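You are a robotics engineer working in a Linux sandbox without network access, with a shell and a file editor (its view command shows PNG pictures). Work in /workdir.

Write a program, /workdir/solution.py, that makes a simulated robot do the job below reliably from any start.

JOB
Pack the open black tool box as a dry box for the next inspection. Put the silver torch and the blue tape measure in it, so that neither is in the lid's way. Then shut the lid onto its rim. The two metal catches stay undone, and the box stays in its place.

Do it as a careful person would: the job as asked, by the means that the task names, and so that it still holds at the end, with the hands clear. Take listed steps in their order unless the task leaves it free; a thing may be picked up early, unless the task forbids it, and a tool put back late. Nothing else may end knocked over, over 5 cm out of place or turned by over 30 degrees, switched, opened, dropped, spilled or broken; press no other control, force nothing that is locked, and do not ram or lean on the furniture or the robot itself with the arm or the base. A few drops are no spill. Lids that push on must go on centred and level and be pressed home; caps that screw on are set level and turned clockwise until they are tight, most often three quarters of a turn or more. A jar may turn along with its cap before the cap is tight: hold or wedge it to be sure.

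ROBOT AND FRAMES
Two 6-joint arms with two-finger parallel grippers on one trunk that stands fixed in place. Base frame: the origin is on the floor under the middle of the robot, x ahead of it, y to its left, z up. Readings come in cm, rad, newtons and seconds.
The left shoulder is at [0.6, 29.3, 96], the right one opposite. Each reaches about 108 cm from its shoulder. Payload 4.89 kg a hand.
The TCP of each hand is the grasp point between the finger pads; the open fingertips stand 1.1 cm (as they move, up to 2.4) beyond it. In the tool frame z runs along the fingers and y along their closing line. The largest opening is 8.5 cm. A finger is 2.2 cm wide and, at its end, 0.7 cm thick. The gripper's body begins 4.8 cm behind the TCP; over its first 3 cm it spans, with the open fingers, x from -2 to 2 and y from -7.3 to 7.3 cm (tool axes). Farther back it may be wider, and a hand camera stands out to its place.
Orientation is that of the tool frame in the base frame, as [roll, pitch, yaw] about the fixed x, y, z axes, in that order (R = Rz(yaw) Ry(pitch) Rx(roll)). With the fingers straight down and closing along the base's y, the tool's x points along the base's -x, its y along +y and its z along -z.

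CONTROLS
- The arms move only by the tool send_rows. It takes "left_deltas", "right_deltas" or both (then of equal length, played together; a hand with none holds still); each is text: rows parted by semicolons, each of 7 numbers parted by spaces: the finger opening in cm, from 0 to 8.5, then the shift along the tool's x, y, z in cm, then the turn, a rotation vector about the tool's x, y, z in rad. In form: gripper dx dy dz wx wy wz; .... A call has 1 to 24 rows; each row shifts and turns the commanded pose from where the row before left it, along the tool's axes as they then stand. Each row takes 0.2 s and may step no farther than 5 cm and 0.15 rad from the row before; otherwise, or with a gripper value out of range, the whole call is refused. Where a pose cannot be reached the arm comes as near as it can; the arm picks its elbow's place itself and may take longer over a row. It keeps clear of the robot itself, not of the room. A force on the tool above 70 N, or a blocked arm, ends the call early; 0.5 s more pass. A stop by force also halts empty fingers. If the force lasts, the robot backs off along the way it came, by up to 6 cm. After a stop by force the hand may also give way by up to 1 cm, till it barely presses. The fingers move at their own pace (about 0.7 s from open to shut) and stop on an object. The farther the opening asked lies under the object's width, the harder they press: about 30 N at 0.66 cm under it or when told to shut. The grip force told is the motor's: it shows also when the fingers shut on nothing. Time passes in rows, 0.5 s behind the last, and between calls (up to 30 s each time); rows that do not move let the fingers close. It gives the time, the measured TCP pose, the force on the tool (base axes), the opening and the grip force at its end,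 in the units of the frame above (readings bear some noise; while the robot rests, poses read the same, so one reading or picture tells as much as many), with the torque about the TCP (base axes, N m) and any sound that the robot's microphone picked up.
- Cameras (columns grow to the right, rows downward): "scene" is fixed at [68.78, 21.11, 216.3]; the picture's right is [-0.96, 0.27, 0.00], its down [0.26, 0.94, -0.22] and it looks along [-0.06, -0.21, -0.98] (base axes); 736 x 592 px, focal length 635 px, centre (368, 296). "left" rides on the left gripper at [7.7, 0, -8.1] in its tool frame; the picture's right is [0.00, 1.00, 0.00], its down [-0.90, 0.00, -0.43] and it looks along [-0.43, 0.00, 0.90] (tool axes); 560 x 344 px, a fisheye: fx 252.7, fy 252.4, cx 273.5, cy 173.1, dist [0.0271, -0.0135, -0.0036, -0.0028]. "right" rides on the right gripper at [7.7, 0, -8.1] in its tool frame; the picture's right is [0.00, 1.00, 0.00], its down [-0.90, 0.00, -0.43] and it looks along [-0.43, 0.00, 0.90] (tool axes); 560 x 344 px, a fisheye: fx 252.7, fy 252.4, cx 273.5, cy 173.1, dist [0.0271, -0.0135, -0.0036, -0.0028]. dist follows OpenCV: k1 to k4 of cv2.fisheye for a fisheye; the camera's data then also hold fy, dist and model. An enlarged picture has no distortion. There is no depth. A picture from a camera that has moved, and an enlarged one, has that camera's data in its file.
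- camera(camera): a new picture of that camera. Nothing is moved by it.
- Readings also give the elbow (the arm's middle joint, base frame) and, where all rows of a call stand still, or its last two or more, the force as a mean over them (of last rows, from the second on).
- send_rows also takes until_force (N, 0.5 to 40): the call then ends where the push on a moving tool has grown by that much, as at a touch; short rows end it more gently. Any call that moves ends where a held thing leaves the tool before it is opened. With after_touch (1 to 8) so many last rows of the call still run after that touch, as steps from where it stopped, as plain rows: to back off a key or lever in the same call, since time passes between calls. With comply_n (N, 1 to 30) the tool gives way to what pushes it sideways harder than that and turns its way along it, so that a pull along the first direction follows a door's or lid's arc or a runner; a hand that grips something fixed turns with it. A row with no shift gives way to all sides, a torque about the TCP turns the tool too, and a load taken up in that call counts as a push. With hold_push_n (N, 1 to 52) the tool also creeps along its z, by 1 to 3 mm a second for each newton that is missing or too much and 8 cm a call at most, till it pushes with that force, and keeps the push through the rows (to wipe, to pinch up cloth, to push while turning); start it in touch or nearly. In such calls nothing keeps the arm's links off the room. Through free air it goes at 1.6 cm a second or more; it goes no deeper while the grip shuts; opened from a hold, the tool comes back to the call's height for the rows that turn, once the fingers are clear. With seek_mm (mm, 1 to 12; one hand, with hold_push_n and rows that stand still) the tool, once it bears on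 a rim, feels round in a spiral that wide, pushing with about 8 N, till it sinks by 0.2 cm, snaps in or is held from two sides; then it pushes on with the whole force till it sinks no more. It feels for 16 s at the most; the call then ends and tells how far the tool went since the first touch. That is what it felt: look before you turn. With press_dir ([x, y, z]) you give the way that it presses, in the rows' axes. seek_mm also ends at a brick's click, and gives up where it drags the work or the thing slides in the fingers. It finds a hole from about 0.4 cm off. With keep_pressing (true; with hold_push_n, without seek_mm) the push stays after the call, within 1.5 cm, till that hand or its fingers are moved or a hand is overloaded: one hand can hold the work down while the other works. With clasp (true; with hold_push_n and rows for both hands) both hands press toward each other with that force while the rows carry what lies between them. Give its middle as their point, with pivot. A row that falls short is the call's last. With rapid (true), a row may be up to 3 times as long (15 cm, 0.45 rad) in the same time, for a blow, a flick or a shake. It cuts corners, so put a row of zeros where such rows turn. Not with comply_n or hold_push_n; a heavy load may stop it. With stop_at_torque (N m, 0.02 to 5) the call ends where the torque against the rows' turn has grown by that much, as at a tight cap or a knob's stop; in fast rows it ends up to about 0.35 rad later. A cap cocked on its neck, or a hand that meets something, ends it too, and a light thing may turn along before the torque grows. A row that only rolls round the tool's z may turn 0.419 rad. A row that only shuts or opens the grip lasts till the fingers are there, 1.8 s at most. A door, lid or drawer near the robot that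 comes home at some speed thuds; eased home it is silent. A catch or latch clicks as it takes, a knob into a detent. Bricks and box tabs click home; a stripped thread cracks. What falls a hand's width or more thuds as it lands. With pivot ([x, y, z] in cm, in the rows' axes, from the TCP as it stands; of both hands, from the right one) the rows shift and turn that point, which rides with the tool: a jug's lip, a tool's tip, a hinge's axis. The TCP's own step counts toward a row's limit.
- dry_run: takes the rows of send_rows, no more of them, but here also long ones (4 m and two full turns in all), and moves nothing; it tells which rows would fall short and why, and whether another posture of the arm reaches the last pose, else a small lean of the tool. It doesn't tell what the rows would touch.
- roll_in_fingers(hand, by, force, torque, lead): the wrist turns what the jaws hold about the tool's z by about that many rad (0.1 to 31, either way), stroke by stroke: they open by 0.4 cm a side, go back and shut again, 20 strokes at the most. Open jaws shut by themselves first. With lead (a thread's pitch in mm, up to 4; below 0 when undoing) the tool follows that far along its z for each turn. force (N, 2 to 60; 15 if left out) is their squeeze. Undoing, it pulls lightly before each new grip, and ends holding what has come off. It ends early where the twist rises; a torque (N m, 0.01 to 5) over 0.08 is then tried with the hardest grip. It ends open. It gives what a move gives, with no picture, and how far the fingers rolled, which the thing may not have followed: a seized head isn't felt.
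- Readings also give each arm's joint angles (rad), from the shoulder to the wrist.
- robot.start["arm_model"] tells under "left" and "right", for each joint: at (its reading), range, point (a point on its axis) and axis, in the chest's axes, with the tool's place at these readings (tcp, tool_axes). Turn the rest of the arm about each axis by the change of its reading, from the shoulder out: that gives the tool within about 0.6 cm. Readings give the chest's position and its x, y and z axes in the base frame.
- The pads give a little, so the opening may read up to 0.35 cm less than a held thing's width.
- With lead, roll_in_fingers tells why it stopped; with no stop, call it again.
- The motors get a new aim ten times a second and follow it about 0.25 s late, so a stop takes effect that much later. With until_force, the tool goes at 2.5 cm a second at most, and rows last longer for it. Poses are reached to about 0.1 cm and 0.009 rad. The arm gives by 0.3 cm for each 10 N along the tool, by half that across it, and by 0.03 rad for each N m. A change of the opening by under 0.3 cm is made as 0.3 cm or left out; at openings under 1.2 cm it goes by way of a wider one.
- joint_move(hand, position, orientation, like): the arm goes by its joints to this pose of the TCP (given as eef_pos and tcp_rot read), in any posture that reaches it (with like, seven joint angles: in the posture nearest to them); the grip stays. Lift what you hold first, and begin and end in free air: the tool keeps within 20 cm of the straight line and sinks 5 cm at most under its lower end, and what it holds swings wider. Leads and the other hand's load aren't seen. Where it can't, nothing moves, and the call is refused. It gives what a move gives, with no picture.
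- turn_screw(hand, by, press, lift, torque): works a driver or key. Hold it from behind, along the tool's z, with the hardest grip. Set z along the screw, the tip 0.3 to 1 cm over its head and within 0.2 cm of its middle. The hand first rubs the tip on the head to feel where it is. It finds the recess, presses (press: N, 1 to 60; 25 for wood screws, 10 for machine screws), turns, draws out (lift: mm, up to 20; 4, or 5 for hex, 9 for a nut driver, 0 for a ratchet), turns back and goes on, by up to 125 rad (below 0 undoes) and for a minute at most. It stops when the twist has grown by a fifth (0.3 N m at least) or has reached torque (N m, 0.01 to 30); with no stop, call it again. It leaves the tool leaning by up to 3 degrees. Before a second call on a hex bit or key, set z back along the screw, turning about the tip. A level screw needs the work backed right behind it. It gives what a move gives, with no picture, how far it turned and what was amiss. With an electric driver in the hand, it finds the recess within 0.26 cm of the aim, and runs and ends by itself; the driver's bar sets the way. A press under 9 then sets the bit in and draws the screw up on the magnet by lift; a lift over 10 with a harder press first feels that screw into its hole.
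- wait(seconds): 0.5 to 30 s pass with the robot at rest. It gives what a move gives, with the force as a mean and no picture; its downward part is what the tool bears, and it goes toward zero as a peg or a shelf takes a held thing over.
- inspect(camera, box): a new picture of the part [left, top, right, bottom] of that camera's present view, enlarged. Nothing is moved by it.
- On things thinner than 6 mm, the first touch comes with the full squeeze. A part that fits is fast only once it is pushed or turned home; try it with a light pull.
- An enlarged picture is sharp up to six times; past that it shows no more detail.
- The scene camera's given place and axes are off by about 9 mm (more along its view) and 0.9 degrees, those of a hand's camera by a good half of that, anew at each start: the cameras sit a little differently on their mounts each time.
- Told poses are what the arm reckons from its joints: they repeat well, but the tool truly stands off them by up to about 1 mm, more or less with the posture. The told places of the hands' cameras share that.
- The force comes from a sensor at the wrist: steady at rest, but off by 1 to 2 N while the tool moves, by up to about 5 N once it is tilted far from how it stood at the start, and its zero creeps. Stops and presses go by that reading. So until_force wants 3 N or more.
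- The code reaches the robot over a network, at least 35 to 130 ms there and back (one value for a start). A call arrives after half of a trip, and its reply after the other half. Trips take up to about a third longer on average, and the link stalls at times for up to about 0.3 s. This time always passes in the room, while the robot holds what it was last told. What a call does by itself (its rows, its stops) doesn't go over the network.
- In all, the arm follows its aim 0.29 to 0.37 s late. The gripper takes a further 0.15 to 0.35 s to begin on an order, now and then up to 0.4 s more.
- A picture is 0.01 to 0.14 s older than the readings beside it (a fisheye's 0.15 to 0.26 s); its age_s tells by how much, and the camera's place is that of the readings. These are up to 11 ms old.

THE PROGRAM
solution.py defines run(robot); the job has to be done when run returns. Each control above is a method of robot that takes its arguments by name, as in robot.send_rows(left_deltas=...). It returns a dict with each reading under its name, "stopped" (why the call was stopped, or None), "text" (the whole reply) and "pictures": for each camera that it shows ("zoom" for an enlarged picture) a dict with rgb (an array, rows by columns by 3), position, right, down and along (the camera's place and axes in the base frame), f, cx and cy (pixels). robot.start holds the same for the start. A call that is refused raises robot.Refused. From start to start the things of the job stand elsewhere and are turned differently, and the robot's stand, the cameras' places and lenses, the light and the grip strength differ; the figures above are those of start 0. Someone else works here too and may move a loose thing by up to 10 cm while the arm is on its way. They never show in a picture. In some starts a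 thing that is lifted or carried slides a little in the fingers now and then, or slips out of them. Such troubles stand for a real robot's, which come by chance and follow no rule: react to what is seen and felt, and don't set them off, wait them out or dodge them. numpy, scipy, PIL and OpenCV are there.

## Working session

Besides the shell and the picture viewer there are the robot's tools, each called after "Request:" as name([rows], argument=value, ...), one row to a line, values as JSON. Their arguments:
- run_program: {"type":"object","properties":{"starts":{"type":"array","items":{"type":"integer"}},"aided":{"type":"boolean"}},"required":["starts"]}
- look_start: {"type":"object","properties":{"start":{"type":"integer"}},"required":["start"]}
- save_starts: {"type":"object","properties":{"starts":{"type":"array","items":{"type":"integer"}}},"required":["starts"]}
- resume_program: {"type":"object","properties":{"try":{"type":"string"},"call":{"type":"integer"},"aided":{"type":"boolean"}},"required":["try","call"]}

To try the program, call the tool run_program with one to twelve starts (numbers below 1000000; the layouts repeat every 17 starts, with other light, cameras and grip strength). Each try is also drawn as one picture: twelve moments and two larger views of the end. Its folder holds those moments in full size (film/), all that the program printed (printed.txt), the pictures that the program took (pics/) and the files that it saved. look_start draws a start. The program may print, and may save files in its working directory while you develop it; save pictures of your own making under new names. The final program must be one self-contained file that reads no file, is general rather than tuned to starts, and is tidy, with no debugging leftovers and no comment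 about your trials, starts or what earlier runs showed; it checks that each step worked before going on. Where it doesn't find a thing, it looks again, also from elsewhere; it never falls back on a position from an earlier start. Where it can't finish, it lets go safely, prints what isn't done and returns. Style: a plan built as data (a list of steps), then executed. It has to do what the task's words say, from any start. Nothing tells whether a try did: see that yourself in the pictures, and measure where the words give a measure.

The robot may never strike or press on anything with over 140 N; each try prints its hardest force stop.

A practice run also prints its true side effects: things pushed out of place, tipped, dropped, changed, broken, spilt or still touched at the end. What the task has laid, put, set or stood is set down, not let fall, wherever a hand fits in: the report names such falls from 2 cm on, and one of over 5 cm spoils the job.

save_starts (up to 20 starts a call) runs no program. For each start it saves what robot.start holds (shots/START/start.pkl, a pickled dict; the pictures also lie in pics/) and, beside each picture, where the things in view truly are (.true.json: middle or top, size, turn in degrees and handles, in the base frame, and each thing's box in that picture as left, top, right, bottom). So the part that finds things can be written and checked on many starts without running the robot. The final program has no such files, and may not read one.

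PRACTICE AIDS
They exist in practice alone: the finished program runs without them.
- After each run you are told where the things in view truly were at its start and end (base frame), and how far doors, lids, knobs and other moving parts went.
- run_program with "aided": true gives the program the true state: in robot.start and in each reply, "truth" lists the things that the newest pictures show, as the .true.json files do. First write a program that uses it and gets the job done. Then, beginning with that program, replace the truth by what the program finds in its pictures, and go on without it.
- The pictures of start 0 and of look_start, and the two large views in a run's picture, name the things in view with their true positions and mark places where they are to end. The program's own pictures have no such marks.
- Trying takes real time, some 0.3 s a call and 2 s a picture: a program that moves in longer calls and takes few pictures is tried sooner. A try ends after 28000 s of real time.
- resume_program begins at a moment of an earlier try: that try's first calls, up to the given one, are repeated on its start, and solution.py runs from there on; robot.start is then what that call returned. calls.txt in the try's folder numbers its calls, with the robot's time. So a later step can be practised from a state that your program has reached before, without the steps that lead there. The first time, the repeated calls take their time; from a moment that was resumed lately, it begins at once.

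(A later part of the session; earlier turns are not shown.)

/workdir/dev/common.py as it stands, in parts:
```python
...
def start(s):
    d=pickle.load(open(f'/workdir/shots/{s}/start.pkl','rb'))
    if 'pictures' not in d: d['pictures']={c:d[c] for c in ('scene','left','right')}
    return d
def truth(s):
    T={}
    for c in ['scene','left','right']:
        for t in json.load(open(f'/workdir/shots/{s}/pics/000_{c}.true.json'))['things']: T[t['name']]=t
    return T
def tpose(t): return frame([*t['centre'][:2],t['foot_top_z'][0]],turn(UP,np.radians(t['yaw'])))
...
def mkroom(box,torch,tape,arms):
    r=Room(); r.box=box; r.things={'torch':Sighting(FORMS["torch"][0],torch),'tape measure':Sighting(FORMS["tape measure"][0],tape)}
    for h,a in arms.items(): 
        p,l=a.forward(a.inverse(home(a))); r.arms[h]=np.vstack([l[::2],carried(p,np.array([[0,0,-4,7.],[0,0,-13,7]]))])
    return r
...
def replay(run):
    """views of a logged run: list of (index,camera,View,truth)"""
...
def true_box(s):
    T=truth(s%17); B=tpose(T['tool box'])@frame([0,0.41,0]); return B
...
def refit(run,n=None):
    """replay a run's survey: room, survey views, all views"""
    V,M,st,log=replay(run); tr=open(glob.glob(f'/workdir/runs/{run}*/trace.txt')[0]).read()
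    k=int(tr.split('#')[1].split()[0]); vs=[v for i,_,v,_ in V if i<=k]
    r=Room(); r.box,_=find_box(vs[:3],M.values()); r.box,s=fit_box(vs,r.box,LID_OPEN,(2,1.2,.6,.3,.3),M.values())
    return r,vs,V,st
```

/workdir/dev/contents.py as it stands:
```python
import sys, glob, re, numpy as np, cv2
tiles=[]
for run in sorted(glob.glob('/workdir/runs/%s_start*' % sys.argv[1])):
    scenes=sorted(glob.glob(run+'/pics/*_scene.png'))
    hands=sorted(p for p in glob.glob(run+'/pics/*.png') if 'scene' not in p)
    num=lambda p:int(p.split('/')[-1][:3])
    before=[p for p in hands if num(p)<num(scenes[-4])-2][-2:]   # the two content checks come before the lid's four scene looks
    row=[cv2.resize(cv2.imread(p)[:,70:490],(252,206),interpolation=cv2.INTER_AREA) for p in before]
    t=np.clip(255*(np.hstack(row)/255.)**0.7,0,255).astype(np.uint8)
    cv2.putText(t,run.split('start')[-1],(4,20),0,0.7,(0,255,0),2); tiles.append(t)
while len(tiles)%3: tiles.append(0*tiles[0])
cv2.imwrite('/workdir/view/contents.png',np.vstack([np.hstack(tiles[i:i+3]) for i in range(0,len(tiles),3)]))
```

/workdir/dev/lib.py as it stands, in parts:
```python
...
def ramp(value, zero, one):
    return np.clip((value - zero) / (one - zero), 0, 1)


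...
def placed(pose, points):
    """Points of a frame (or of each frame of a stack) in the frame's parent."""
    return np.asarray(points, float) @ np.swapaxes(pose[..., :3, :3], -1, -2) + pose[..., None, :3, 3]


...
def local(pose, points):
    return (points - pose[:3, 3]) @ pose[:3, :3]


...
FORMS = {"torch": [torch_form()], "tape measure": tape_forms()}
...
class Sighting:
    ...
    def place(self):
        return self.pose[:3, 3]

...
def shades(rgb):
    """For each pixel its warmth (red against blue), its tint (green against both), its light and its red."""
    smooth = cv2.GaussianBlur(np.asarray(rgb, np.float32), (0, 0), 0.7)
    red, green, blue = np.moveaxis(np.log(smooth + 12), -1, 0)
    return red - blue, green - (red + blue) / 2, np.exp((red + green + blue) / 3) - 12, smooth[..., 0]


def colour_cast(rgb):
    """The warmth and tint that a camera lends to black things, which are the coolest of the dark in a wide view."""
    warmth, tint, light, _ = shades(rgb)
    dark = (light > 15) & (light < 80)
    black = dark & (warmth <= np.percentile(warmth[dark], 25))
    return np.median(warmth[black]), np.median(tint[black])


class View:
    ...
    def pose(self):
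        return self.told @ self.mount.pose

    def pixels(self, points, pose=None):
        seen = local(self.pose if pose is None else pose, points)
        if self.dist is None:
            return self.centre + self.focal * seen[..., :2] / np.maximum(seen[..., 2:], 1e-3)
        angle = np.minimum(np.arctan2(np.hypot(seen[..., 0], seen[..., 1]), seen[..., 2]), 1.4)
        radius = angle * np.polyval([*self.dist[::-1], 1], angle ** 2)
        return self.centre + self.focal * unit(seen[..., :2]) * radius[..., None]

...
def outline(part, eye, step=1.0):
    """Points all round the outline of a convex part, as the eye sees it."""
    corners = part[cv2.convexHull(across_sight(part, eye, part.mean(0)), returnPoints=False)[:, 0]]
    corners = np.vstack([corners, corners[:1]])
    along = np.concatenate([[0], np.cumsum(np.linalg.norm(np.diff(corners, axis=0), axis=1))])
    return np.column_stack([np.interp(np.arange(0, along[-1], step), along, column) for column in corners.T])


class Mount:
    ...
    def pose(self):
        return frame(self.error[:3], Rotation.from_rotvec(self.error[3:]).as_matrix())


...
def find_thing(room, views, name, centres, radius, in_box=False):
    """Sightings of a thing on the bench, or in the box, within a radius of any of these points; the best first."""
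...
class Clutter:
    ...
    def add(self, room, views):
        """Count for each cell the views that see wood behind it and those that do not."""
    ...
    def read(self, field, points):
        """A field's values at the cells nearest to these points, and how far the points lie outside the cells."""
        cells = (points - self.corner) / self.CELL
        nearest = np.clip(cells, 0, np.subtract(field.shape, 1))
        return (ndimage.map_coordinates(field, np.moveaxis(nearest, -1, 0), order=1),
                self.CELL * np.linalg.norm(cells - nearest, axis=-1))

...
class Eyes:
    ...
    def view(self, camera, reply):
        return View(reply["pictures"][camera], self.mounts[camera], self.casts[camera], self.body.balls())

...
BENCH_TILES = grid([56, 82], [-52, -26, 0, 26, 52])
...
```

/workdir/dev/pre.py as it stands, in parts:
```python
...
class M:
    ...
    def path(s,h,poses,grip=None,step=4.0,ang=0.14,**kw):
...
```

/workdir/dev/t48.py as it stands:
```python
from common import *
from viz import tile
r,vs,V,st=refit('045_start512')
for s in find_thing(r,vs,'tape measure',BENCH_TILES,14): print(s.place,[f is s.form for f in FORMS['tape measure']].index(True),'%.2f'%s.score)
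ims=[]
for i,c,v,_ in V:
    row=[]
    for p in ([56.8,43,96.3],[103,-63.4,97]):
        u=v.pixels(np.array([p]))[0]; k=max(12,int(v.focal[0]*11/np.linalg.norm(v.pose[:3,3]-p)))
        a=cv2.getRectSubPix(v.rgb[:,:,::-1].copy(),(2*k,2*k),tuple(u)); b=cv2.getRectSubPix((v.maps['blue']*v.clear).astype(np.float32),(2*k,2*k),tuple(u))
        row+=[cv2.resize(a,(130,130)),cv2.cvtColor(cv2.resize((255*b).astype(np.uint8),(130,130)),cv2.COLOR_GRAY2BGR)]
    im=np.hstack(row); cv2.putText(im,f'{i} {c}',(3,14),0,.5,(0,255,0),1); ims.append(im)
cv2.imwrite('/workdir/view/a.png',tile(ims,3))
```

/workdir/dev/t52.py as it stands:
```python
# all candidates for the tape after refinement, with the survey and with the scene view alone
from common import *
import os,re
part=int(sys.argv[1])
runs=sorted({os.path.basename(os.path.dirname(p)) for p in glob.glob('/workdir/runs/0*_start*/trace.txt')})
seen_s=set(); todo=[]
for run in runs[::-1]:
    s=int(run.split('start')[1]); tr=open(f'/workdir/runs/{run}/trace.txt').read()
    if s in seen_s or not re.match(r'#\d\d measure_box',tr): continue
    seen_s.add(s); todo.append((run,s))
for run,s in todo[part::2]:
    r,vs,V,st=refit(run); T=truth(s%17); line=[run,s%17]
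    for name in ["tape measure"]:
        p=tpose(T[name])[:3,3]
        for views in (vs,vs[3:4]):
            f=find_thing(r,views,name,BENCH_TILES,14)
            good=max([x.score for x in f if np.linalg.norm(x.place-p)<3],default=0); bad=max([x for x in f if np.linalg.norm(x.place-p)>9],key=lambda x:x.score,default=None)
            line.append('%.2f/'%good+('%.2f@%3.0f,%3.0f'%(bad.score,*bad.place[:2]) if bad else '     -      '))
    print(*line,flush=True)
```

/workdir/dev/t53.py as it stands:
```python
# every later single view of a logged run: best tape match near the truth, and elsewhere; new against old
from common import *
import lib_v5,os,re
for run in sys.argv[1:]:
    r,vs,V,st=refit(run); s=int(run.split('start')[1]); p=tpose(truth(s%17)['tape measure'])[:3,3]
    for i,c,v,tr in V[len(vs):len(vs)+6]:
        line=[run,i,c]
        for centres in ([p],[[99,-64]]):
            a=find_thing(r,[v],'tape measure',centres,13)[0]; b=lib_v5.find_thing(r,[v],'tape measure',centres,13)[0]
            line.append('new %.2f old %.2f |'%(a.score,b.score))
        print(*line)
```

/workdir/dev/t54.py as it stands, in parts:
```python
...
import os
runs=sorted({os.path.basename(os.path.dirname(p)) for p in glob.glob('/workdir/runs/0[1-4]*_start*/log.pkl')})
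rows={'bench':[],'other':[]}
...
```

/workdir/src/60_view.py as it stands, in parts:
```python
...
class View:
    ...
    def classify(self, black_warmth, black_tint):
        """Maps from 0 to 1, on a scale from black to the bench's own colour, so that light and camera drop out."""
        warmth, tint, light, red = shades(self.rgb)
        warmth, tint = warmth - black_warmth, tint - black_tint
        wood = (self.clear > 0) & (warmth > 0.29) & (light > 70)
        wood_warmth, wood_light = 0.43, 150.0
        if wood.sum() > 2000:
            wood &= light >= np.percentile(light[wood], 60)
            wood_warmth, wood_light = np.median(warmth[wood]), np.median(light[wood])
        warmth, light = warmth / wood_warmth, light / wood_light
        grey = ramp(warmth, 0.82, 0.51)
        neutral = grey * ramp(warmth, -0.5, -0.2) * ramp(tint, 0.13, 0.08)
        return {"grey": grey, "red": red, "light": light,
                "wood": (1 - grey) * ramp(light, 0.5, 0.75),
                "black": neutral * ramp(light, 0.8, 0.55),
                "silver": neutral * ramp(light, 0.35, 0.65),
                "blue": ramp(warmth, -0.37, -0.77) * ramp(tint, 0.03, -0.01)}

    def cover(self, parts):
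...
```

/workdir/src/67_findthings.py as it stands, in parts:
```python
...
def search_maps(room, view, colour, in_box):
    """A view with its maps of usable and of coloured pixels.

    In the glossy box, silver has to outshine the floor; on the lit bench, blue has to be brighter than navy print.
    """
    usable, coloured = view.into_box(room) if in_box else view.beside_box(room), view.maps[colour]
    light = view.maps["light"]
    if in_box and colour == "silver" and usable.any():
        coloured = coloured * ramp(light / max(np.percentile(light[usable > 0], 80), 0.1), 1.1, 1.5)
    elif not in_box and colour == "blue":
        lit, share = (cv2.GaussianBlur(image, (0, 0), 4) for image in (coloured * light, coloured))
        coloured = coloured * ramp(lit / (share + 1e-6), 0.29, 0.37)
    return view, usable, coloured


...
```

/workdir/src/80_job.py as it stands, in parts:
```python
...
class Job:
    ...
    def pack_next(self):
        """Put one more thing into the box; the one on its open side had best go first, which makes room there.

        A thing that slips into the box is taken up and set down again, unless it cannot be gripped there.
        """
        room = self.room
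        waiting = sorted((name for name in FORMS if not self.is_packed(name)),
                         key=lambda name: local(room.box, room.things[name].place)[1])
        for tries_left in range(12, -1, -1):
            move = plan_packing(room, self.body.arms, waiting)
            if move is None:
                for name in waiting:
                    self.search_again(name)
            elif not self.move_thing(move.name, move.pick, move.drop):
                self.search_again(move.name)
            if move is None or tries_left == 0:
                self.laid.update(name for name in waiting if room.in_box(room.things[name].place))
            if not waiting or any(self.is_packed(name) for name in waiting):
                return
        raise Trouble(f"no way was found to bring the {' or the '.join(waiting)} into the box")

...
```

View /workdir/view/a.png

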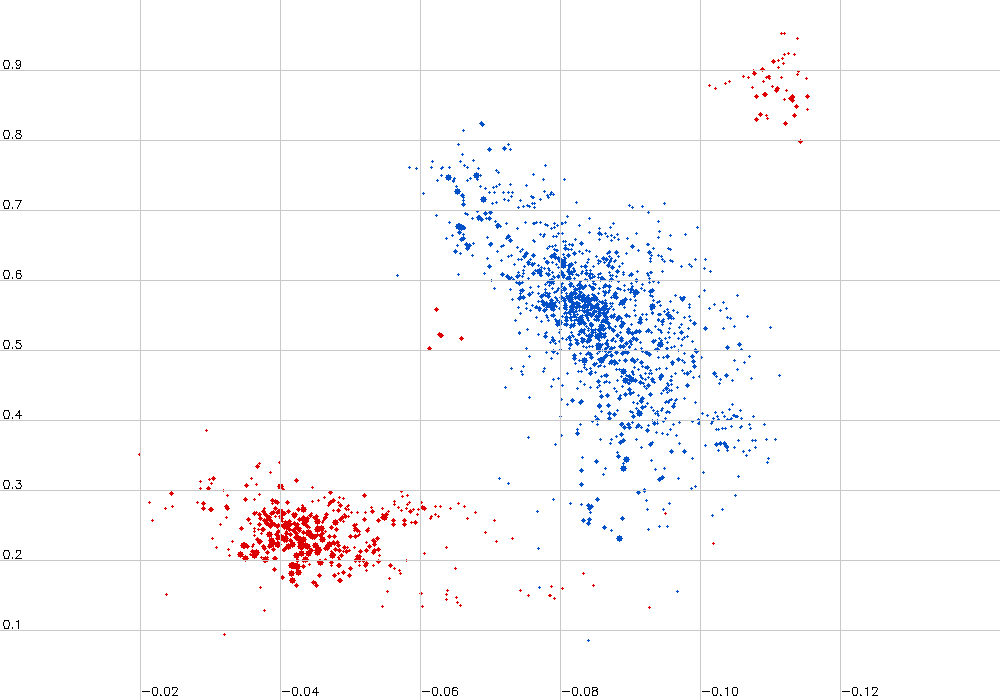

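```bash
cd /workdir && python - <<'EOF'
s=open('src/67_findthings.py').read()
s=s.replace('''        lit, share = (cv2.GaussianBlur(image, (0, 0), 4) for image in (coloured * light, coloured))
        coloured = coloured * ramp(lit / (share + 1e-6), 0.29, 0.37)
''','''        coloured = coloured * view.maps["vivid"]
''')
s=s.replace('''    light = view.maps["light"]
    if in_box and colour == "silver" and usable.any():
''','''    if in_box and colour == "silver" and usable.any():
        light = view.maps["light"]
''')
s=s.replace("on the lit bench, blue has to be brighter than navy print.","on the lit bench, blue has to be more vivid than navy.")
open('src/67_findthings.py','w').write(s)
s=open('src/60_view.py').read()
s=s.replace('''        return {"grey": grey, "red": red, "light": light,
''','''        blue = ramp(warmth, -0.37, -0.77) * ramp(tint, 0.03, -0.01)
        glow, share = (cv2.GaussianBlur(image, (0, 0), 4) for image in (blue * (light - 7 * tint), blue))
        return {"grey": grey, "red": red, "light": light, "blue": blue,
                "vivid": ramp(glow / (share + 1e-6), 0.68, 0.82),     # how bright and violet the blue round about is
''')
s=s.replace('''                "silver": neutral * ramp(light, 0.35, 0.65),
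                "blue": ramp(warmth, -0.37, -0.77) * ramp(tint, 0.03, -0.01)}
''','''                "silver": neutral * ramp(light, 0.35, 0.65)}
''')
open('src/60_view.py','w').write(s)
EOF
dev/build.sh; python dev/t48.py; python dev/t53.py 045_start512 029_start36
(python dev/t52.py 0 > /tmp/a0 & python dev/t52.py 1 > /tmp/a1; wait); cat /tmp/a0 /tmp/a1 | sort -k2,2n
```

```text
[56.65 43.2  92.86] 0 0.29
[56.65 43.35 92.86] 0 0.29
[56.85 45.2  92.86] 2 0.18
[57.   45.2  92.86] 1 0.17
045_start512 29 right new 0.00 old 0.00 | new 0.00 old 0.00 |
045_start512 32 right new 0.00 old 0.00 | new 0.00 old 0.00 |
045_start512 35 right new 0.00 old 0.00 | new 0.34 old 0.75 |
045_start512 39 right new 0.00 old 0.00 | new 0.07 old 0.70 |
029_start36 30 right new 0.00 old 0.00 | new 0.00 old 0.56 |
029_start36 33 right new 0.00 old 0.00 | new 0.00 old 0.00 |
029_start36 36 right new 0.00 old 0.00 | new 0.00 old 0.00 |
029_start36 40 right new 0.00 old 0.00 | new 0.00 old 0.00 |
029_start36 44 left new 0.69 old 0.69 | new 0.00 old 0.00 |
029_start36 47 left new 0.71 old 0.71 | new 0.00 old 0.00 |
022_start0 0 0.62/     -       0.58/     -      
022_start17 0 0.69/     -       0.67/     -      
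028_start102 0 0.64/     -       0.61/     -      
043_start306 0 0.72/     -       0.74/     -      
017_start52 1 0.60/     -       0.72/     -      
043_start18 1 0.64/     -       0.74/     -      
029_start36 2 0.33/     -       0.42/     -      
045_start512 2 0.29/     -       0.34/     -      
017_start37 3 0.74/0.00@ 64, 14 0.67/     -      
021_start3 3 0.75/     -       0.70/0.00@ 42, 30
029_start20 3 0.71/     -       0.66/0.00@ 45, 30
043_start21 4 0.59/     -       0.58/     -      
017_start39 5 0.62/     -       0.61/     -      
028_start22 5 0.61/     -       0.62/     -      
043_start311 5 0.61/     -       0.61/     -      
043_start328 5 0.56/     -       0.63/     -      
017_start40 6 0.52/0.00@ 96, 56 0.55/0.00@ 82, 64
016_start41 7 0.62/     -       0.63/0.00@ 52, 43
017_start58 7 0.67/     -       0.63/0.00@ 52, 44
024_start109 7 0.72/     -       0.74/     -      
043_start313 7 0.72/     -       0.73/     -      
017_start42 8 0.52/0.00@ 80, 26 0.56/0.00@ 60, 65
043_start25 8 0.53/0.00@ 92, 28 0.56/0.00@ 52, 65
016_start43 9 0.74/     -       0.72/     -      
020_start9 9 0.74/     -       0.72/     -      
028_start26 9 0.72/     -       0.78/     -      
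043_start315 9 0.72/     -       0.70/     -      
043_start332 9 0.78/     -       0.93/     -      
016_start44 10 0.62/     -       0.67/     -      
021_start10 10 0.62/     -       0.65/     -      
027_start112 10 0.63/     -       0.64/     -      
017_start45 11 0.65/     -       0.64/     -      
017_start46 12 0.53/     -       0.61/     -      
017_start47 13 0.72/     -       0.63/     -      
017_start48 14 0.63/     -       0.61/     -      
020_start49 15 0.47/     -       0.55/     -      
029_start32 15 0.57/     -       0.60/     -      
039_start219 15 0.51/     -       0.50/     -      
016_start50 16 0.71/     -       0.43/     -      
043_start33 16 0.65/     -       0.40/     -      
```

```bash
cd /workdir && cat > dev/t55.py <<'EOF'
from common import *
r,vs,V,st=refit('045_start512'); ims=[]
for i,c,v,tr in V:
    if i in (35,39):
        a=find_thing(r,[v],'tape measure',[[99,-64]],13)[0]; print(a.place,a.score,[f is a.form for f in FORMS['tape measure']].index(True))
        im=v.rgb[:,:,::-1].copy()
        for c_,_ in a.form.parts:
            for u in v.pixels(outline(placed(a.pose,c_),v.pose[:3,3],.5)): cv2.circle(im,(int(u[0]),int(u[1])),1,(0,255,0),-1)
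        m=np.dstack([v.maps['blue'],v.maps['blue']*v.maps['vivid'],v.maps['blue']*v.maps['vivid']])
        ims.append(np.hstack([im,(255*m).astype(np.uint8)]))
        w,t,l,_=shades(v.rgb); C=colour_cast(st['pictures'][c]['rgb']); k=(v.maps['blue']*v.maps['vivid']>.15)
        if k.any(): print(k.sum(),np.median(w[k]-C[0]),np.median(t[k]-C[1]),np.median(v.maps['light'][k]),np.median(v.maps['vivid'][k]))
cv2.imwrite('/workdir/view/a.png',np.vstack(ims))
EOF
python dev/t55.py
```

```text
[113.6  -65.15  92.86] 0.3401922583580017 0
1088 -0.2888763 -0.068167925 0.64311635 1.0
[114.4  -63.15  92.86] 0.07492301761186333 0
54 -0.49967134 -0.07558334 0.26338595 0.22829175
```

View /workdir/view/a.png

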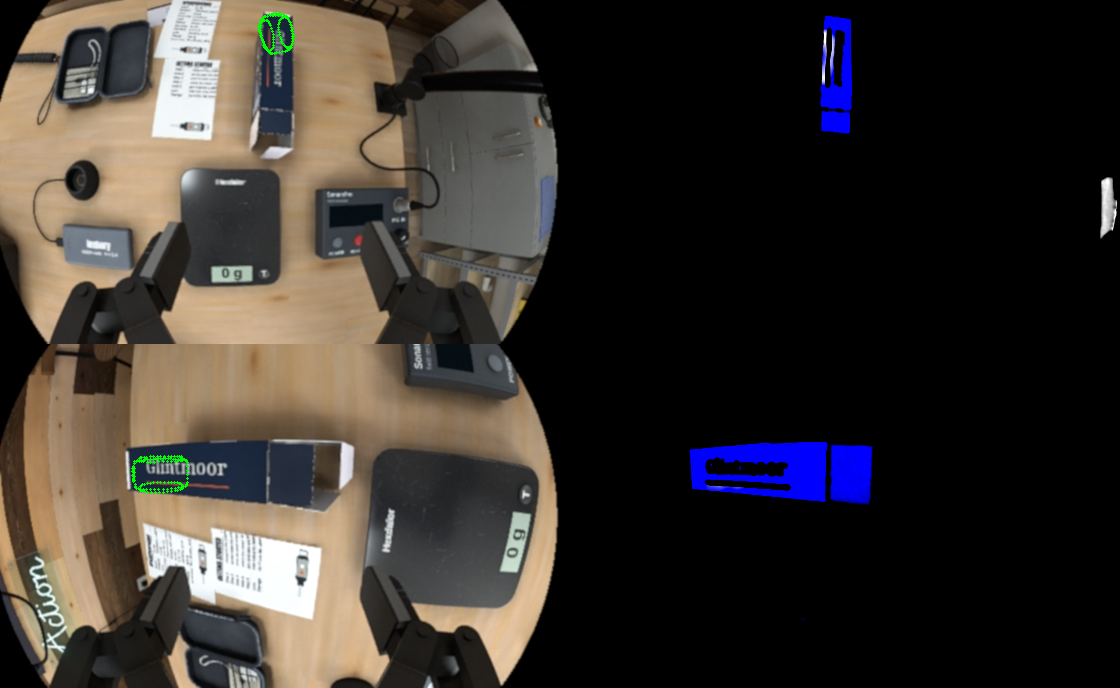

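```bash
cd /workdir && python - <<'EOF'
s=open('src/60_view.py').read()
s=s.replace('''        glow, share = (cv2.GaussianBlur(image, (0, 0), 4) for image in (blue * (light - 7 * tint), blue))
''','''        patches = ndimage.label(blue > 0)[0]
        glow, share = (np.bincount(patches.ravel(), image.ravel()) for image in (blue * (light - 7 * tint), blue))
''')
s=s.replace('''                "vivid": ramp(glow / (share + 1e-6), 0.68, 0.82),     # how bright and violet the blue round about is
''','''                "vivid": np.float32(ramp(glow / (share + 1e-6), 0.68, 0.82))[patches],     # royal blue, unlike navy
''')
open('src/60_view.py','w').write(s)
EOF
dev/build.sh; python dev/t48.py; python dev/t53.py 045_start512 029_start36
(python dev/t52.py 0 > /tmp/b0 & python dev/t52.py 1 > /tmp/b1; wait); cat /tmp/b0 /tmp/b1 | sort -k2,2n
```

```text
[56.65 43.2  92.86] 0 0.29
[56.65 43.35 92.86] 0 0.29
[56.85 45.2  92.86] 2 0.18
[57.   45.2  92.86] 1 0.17
045_start512 29 right new 0.00 old 0.00 | new 0.00 old 0.00 |
045_start512 32 right new 0.00 old 0.00 | new 0.00 old 0.00 |
045_start512 35 right new 0.00 old 0.00 | new 0.00 old 0.75 |
045_start512 39 right new 0.00 old 0.00 | new 0.00 old 0.70 |
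029_start36 30 right new 0.00 old 0.00 | new 0.00 old 0.56 |
029_start36 33 right new 0.00 old 0.00 | new 0.00 old 0.00 |
029_start36 36 right new 0.00 old 0.00 | new 0.00 old 0.00 |
029_start36 40 right new 0.00 old 0.00 | new 0.00 old 0.00 |
029_start36 44 left new 0.69 old 0.69 | new 0.00 old 0.00 |
029_start36 47 left new 0.71 old 0.71 | new 0.00 old 0.00 |
022_start0 0 0.62/     -       0.58/     -      
022_start17 0 0.69/     -       0.67/     -      
028_start102 0 0.64/     -       0.61/     -      
043_start306 0 0.72/     -       0.74/     -      
017_start52 1 0.60/     -       0.72/     -      
043_start18 1 0.64/     -       0.74/     -      
029_start36 2 0.33/     -       0.42/     -      
045_start512 2 0.29/     -       0.34/     -      
017_start37 3 0.74/0.00@ 64, 14 0.67/     -      
021_start3 3 0.75/     -       0.70/0.00@ 42, 30
029_start20 3 0.71/     -       0.66/0.00@ 45, 30
043_start21 4 0.59/     -       0.58/     -      
017_start39 5 0.62/     -       0.61/     -      
028_start22 5 0.61/     -       0.62/     -      
043_start311 5 0.61/     -       0.61/     -      
043_start328 5 0.56/     -       0.63/     -      
017_start40 6 0.52/0.00@ 96, 56 0.55/0.00@ 82, 64
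016_start41 7 0.62/     -       0.63/0.00@ 52, 43
017_start58 7 0.67/     -       0.63/0.00@ 52, 44
024_start109 7 0.72/     -       0.74/     -      
043_start313 7 0.72/     -       0.73/     -      
017_start42 8 0.52/0.00@ 88, 32 0.56/0.00@ 60, 65
043_start25 8 0.53/0.00@ 92, 28 0.56/0.00@ 52, 65
016_start43 9 0.74/     -       0.72/     -      
020_start9 9 0.74/     -       0.72/     -      
028_start26 9 0.72/     -       0.78/     -      
043_start315 9 0.72/     -       0.70/     -      
043_start332 9 0.78/     -       0.93/     -      
016_start44 10 0.62/     -       0.67/     -      
021_start10 10 0.62/     -       0.65/     -      
027_start112 10 0.63/     -       0.64/     -      
017_start45 11 0.65/     -       0.64/     -      
017_start46 12 0.53/     -       0.61/     -      
017_start47 13 0.72/     -       0.63/     -      
017_start48 14 0.63/     -       0.61/     -      
020_start49 15 0.47/     -       0.55/     -      
029_start32 15 0.57/     -       0.60/     -      
039_start219 15 0.51/     -       0.50/     -      
016_start50 16 0.71/     -       0.43/     -      
043_start33 16 0.65/     -       0.40/     -      
```

```bash
cd /workdir && cat > dev/t56.py <<'EOF'
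# share of the real tape's blue that the vivid filter keeps, in every logged view with the tape on the bench
from common import *
import os
runs=sorted({os.path.basename(os.path.dirname(p)) for p in glob.glob('/workdir/runs/0[1-4]*_start*/log.pkl')})
out=[]
for run in runs:
    s=int(run.split('start')[1])
    try: V,M,st,log=replay(run)
    except Exception as e: continue
    B=true_box(s)
    for i,c,v,tr in V:
        tp=[t for t in tr or [] if t['name']=='tape measure']
        if not tp: continue
        p=np.array(tp[0]['centre']); l=local(B,p[None])[0]
        if p[2]>99 or (abs(l[0])<20 and abs(l[1])<10.3): continue
        u=v.pixels(p[None])[0]; k=v.focal[0]*6/np.linalg.norm(v.pose[:3,3]-p); yy,xx=np.indices(v.clear.shape)
        b=v.maps['blue']*v.clear*(np.hypot(xx-u[0],yy-u[1])<k)
        if b.sum()>15: out.append(((b*v.maps['vivid']).sum()/b.sum(),run,i,c,b.sum()))
out.sort(); print(len(out)); [print('%.2f'%o[0],*o[1:]) for o in out[:15]]
EOF
cat > dev/t57.py <<'EOF'
# false torch matches in single hand views
from common import *
import os,re
part=int(sys.argv[1])
runs=sorted({os.path.basename(os.path.dirname(p)) for p in glob.glob('/workdir/runs/0*_start*/trace.txt')})
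seen_s=set(); todo=[]
for run in runs[::-1]:
    s=int(run.split('start')[1]); tr=open(f'/workdir/runs/{run}/trace.txt').read()
    if s%17 in seen_s or not re.match(r'#\d\d measure_box',tr): continue
    seen_s.add(s%17); todo.append((run,s))
for run,s in todo[part::2]:
    r,vs,V,st=refit(run); p=tpose(truth(s%17)['torch'])[:3,3]; bad=[]; good=[]
    for i,c,v,tr in V[4:len(vs)+4]:
        if c=='scene': continue
        eye=v.pose[:3,3]
        for t in BENCH_TILES:
            if np.linalg.norm(eye[:2]-t)>35: continue
            for x in find_thing(r,[v],'torch',[t],14)[:1]:
                (good if np.linalg.norm(x.place-p)<9 else bad).append((x.score,i,*x.place[:2],np.linalg.norm(eye-x.place)))
    bad.sort(reverse=True); good.sort(reverse=True)
    print(run,s%17,'good',' '.join('%.2f'%g[0] for g in good[:4]),'bad',' '.join('%.2f(#%d @%.0f,%.0f d%.0f)'%b for b in bad[:4]),flush=True)
EOF
python dev/t56.py; (python dev/t57.py 0 > /tmp/b0 & python dev/t57.py 1 > /tmp/b1; wait); cat /tmp/b0 /tmp/b1 | sort -k2,2n
```

```text
1026
0.88 043_start311 131 right 676.58716
0.88 013_start35 131 right 849.10626
0.95 017_start45 47 left 766.03973
0.95 017_start45 73 left 785.97955
0.98 021_start10 22 right 50.339993
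0.99 017_start39 69 left 1845.6808
0.99 043_start328 117 left 1728.5011
0.99 043_start25 80 left 571.57623
0.99 013_start44 25 right 44.891228
0.99 019_start10 22 right 43.433723
1.00 017_start42 12 left 17.61397
1.00 043_start328 136 left 855.65076
1.00 017_start42 20 right 83.39023
1.00 043_start328 139 left 1751.9747
1.00 010_start25 26 right 83.20844
043_start306 0 good 0.84 0.84 0.84 0.83 bad 0.49(#40 @73,51 d44) 0.49(#40 @73,51 d44) 0.40(#24 @90,-38 d55) 0.39(#37 @70,58 d41)
043_start18 1 good 0.87 0.83 bad 0.59(#23 @80,-43 d52) 0.50(#32 @79,-44 d30) 0.49(#23 @82,-36 d51) 0.45(#32 @83,-34 d34)
045_start512 2 good 0.86 0.85 0.43 bad 0.60(#29 @97,-67 d58) 0.56(#19 @47,19 d56) 0.51(#35 @79,-39 d44) 0.51(#35 @79,-40 d44)
029_start20 3 good 0.84 0.83 0.81 0.70 bad 0.44(#37 @82,52 d41) 0.41(#40 @63,46 d41) 0.40(#40 @90,46 d42) 0.38(#8 @54,32 d57)
043_start21 4 good 0.84 0.83 bad 0.57(#20 @75,-38 d62) 0.49(#20 @74,-38 d62) 0.44(#37 @76,52 d40) 0.39(#24 @85,-43 d67)
043_start328 5 good 0.89 0.88 0.88 0.88 bad 0.49(#27 @47,0 d56) 0.39(#12 @51,20 d56) 0.39(#40 @100,53 d52) 0.39(#37 @69,47 d36)
017_start40 6 good 0.82 0.81 0.79 0.79 bad 0.64(#24 @91,-39 d58) 0.41(#15 @49,10 d50) 0.41(#8 @84,33 d60) 0.41(#15 @49,10 d50)
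043_start313 7 good 0.85 0.83 0.82 0.62 bad 0.54(#18 @42,17 d62) 0.46(#18 @42,9 d60) 0.44(#28 @84,-38 d40) 0.43(#31 @51,-18 d43)
043_start25 8 good 0.87 0.87 bad 0.48(#33 @78,-42 d49) 0.47(#40 @67,48 d30) 0.47(#40 @68,48 d30) 0.47(#33 @51,-42 d45)
043_start332 9 good 0.81 0.73 bad 0.71(#40 @71,55 d54) 0.46(#32 @84,-35 d40) 0.46(#32 @84,-35 d40) 0.41(#23 @79,-60 d66)
027_start112 10 good 0.83 0.83 0.83 0.83 bad 0.53(#38 @91,56 d52) 0.50(#22 @44,-26 d58) 0.43(#35 @75,62 d42) 0.42(#31 @85,-37 d33)
017_start45 11 good 0.86 0.86 0.85 0.85 bad 0.57(#12 @100,24 d60) 0.56(#32 @76,-39 d30) 0.55(#32 @75,-39 d30) 0.53(#39 @90,46 d47)
017_start46 12 good 0.87 0.86 0.83 bad 0.60(#23 @82,-30 d57) 0.49(#14 @43,24 d54) 0.47(#23 @44,8 d54) 0.45(#39 @79,51 d45)
017_start47 13 good 0.87 0.87 0.83 0.82 bad 0.44(#37 @71,47 d38) 0.43(#40 @81,40 d42) 0.42(#40 @81,40 d42) 0.41(#24 @77,-39 d55)
017_start48 14 good 0.85 0.85 0.85 0.84 bad 0.45(#30 @92,-54 d54) 0.41(#20 @47,15 d56) 0.41(#20 @47,15 d56) 0.39(#33 @88,-57 d42)
039_start219 15 good 0.88 0.87 0.86 0.86 bad 0.46(#32 @52,-10 d47) 0.44(#36 @90,55 d47) 0.43(#15 @44,6 d49) 0.40(#29 @81,-38 d32)
043_start33 16 good 0.87 0.84 0.84 0.82 bad 0.53(#36 @97,59 d50) 0.44(#19 @75,-18 d54) 0.40(#39 @53,47 d47) 0.39(#36 @54,39 d39)
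```

```bash
cd /workdir && sed -i 's/for tries_left in range(12, -1, -1):/for tries_left in range(19, -1, -1):/' src/80_job.py && dev/build.sh && awk 'length>120' solution.py; diff dev/final_v5.py solution.py; cp solution.py dev/final_v6.py; md5sum solution.py; grep -n "open(\|hook\|truth\|pickle" solution.py; python dev/contents.py 044
```

```text
946c946,950
<         return {"grey": grey, "red": red, "light": light,
---
>         blue = ramp(warmth, -0.37, -0.77) * ramp(tint, 0.03, -0.01)
>         patches = ndimage.label(blue > 0)[0]
>         glow, share = (np.bincount(patches.ravel(), image.ravel()) for image in (blue * (light - 7 * tint), blue))
>         return {"grey": grey, "red": red, "light": light, "blue": blue,
>                 "vivid": np.float32(ramp(glow / (share + 1e-6), 0.68, 0.82))[patches],     # royal blue, unlike navy
949,950c953
<                 "silver": neutral * ramp(light, 0.35, 0.65),
<                 "blue": ramp(warmth, -0.37, -0.77) * ramp(tint, 0.03, -0.01)}
---
>                 "silver": neutral * ramp(light, 0.35, 0.65)}
1171c1174,1177
<     """A view with its maps of usable and of coloured pixels; in the glossy box, silver has to outshine the floor."""
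---
>     """A view with its maps of usable and of coloured pixels.
> 
>     In the glossy box, silver has to outshine the floor; on the lit bench, blue has to be more vivid than navy.
>     """
1175a1182,1183
>     elif not in_box and colour == "blue":
>         coloured = coloured * view.maps["vivid"]
1565c1573
<         for tries_left in range(12, -1, -1):
---
>         for tries_left in range(19, -1, -1):
f01140587d7ce1e7e2bc775d5ec5d1f9  solution.py
801:    def hooked(pitch, opening, play):
822:    entered = (LID_OPEN, first, 4.0, *hooked(first, 4.0, 1.0))
823:    behind = (LID_OPEN, first, narrow, *hooked(first, narrow, 0))
824:    tipping = (70 * degree, 28 * degree, narrow, *hooked(28 * degree, narrow, 0))
831:    hook, land = stretch("hook", [entered, behind], 3), stretch("land", [by_tab, shut, free], 3)
833:    return [straight("reach", shifted(hook.poses[0], -7 * hook.poses[0, :3, 2]), hook.poses[0], 4.0, LID_OPEN),
834:            hook, stretch("swing", [behind, tipping, caught, opened, low, by_tab], 10), land,
1456:LID_PACES = {"reach": dict(step=1.0, until_force=TOUCH), "hook": dict(step=0.4, until_force=25),
```

View /workdir/view/contents.png

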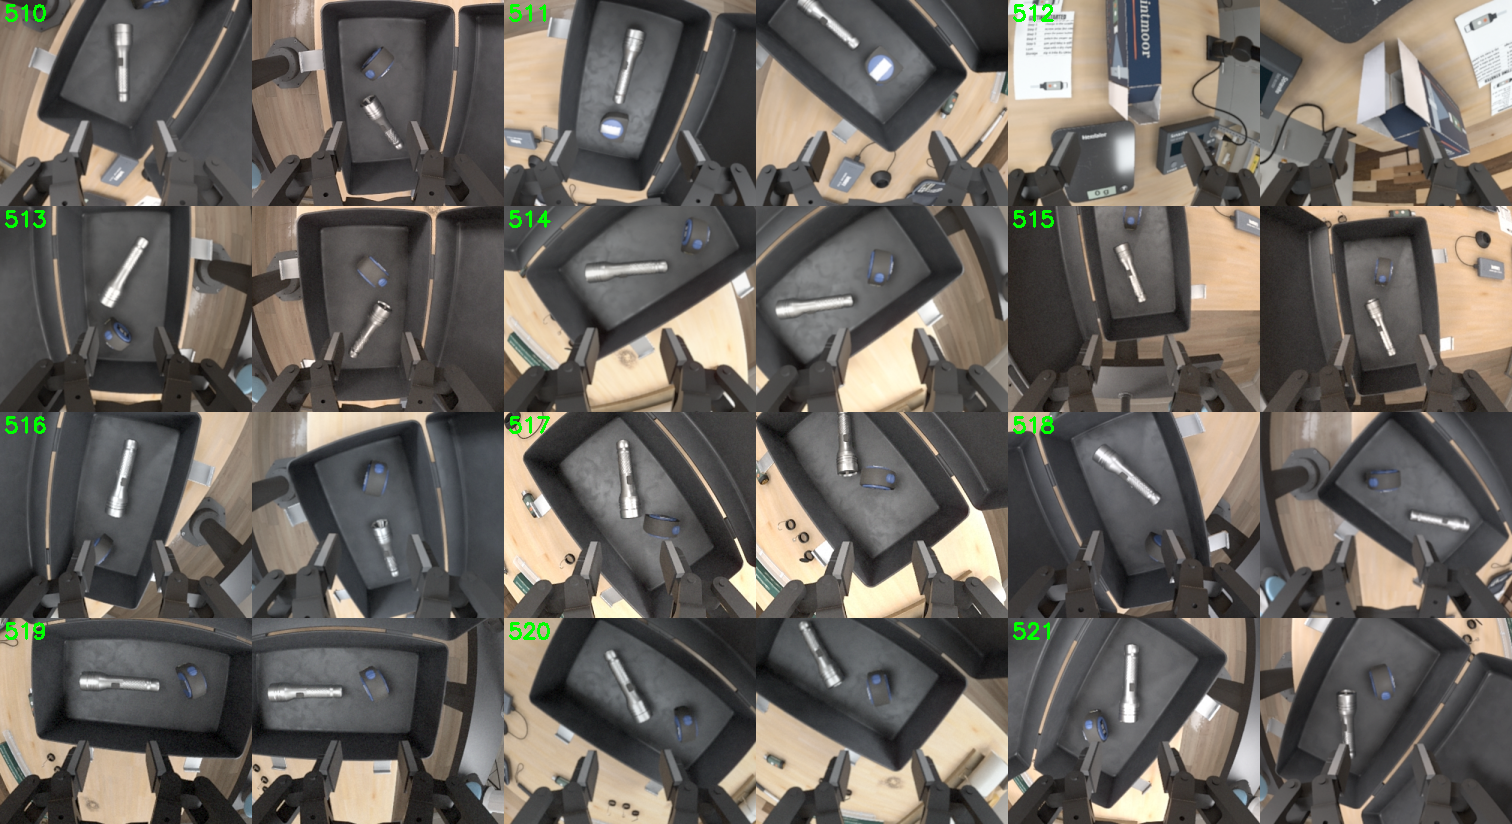

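Request:
run_program(starts=[512], aided=true)

```text
start 512: the program ran to its end; ended at 266 s after 118 calls; force stops 0; side effects: none; picture: runs/046_start512/film.png
truly, at the start (base frame, cm): torch middle [57.8, -48.5, 95.2], turned 63.0 degrees; tool box middle [69.9, 5.8, 99.1], turned -103.0 degrees; tape measure middle [56.8, 43.0, 96.3], turned 88.0 degrees; tool box lid middle [87.4, 1.7, 114.8], turned to 105.0 degrees (shut 0.0, open 105.0); right tool box catch middle [54.6, -2.2, 101.4], turned to 90.0 degrees (shut 0.0, open 90.0)
truly, at the end (base frame, cm): tool box middle [69.9, 5.8, 99.1], turned -103.0 degrees; tool box lid middle [70.0, 5.8, 109.8], turned to -0.0 degrees (shut 0.0, open 105.0)
truly, parts that move: tool box lid turns from 0 (shut) to 105 (open) degrees: 105 at the start, -0 to 105 on the way, -0 at the end; right tool box catch turns from 0 (shut) to 90 (open) degrees: 90 at the start, 90 to 90 on the way, 90 at the end; left tool box catch turns from 0 (shut) to 90 (open) degrees: 90 at the start, 90 to 90 on the way, 90 at the end; kitchen scale tare button slides from 0 (shut) to 2 (open) mm: -0 at the start, -0 to -0 on the way, -0 at the end; camera box dust flap turns from 0 (shut) to 140 (open) degrees: 88.8 at the start, 88.8 to 88.8 on the way, 88.8 at the end; camera box inner flap turns from 0 (shut) to 150 (open) degrees: 93 at the start, 93 to 93 on the way, 93 at the end; recorder power button slides from 0 (shut) to 2 (open) mm: -0 at the start, -0 to -0 on the way, -0 at the end; camera box end flap turns from 0 (shut) to 160 (open) degrees: 90 at the start, 90 to 90 on the way, 90 at the end
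Done: find and measure the open box.
Done: find the torch and the tape measure.
Done: put the first of the two into the box.
Done: put the second into the box.
Done: see that both lie inside, under the rim.
Done: shut the lid onto its rim.
Done: take the hands clear.
```

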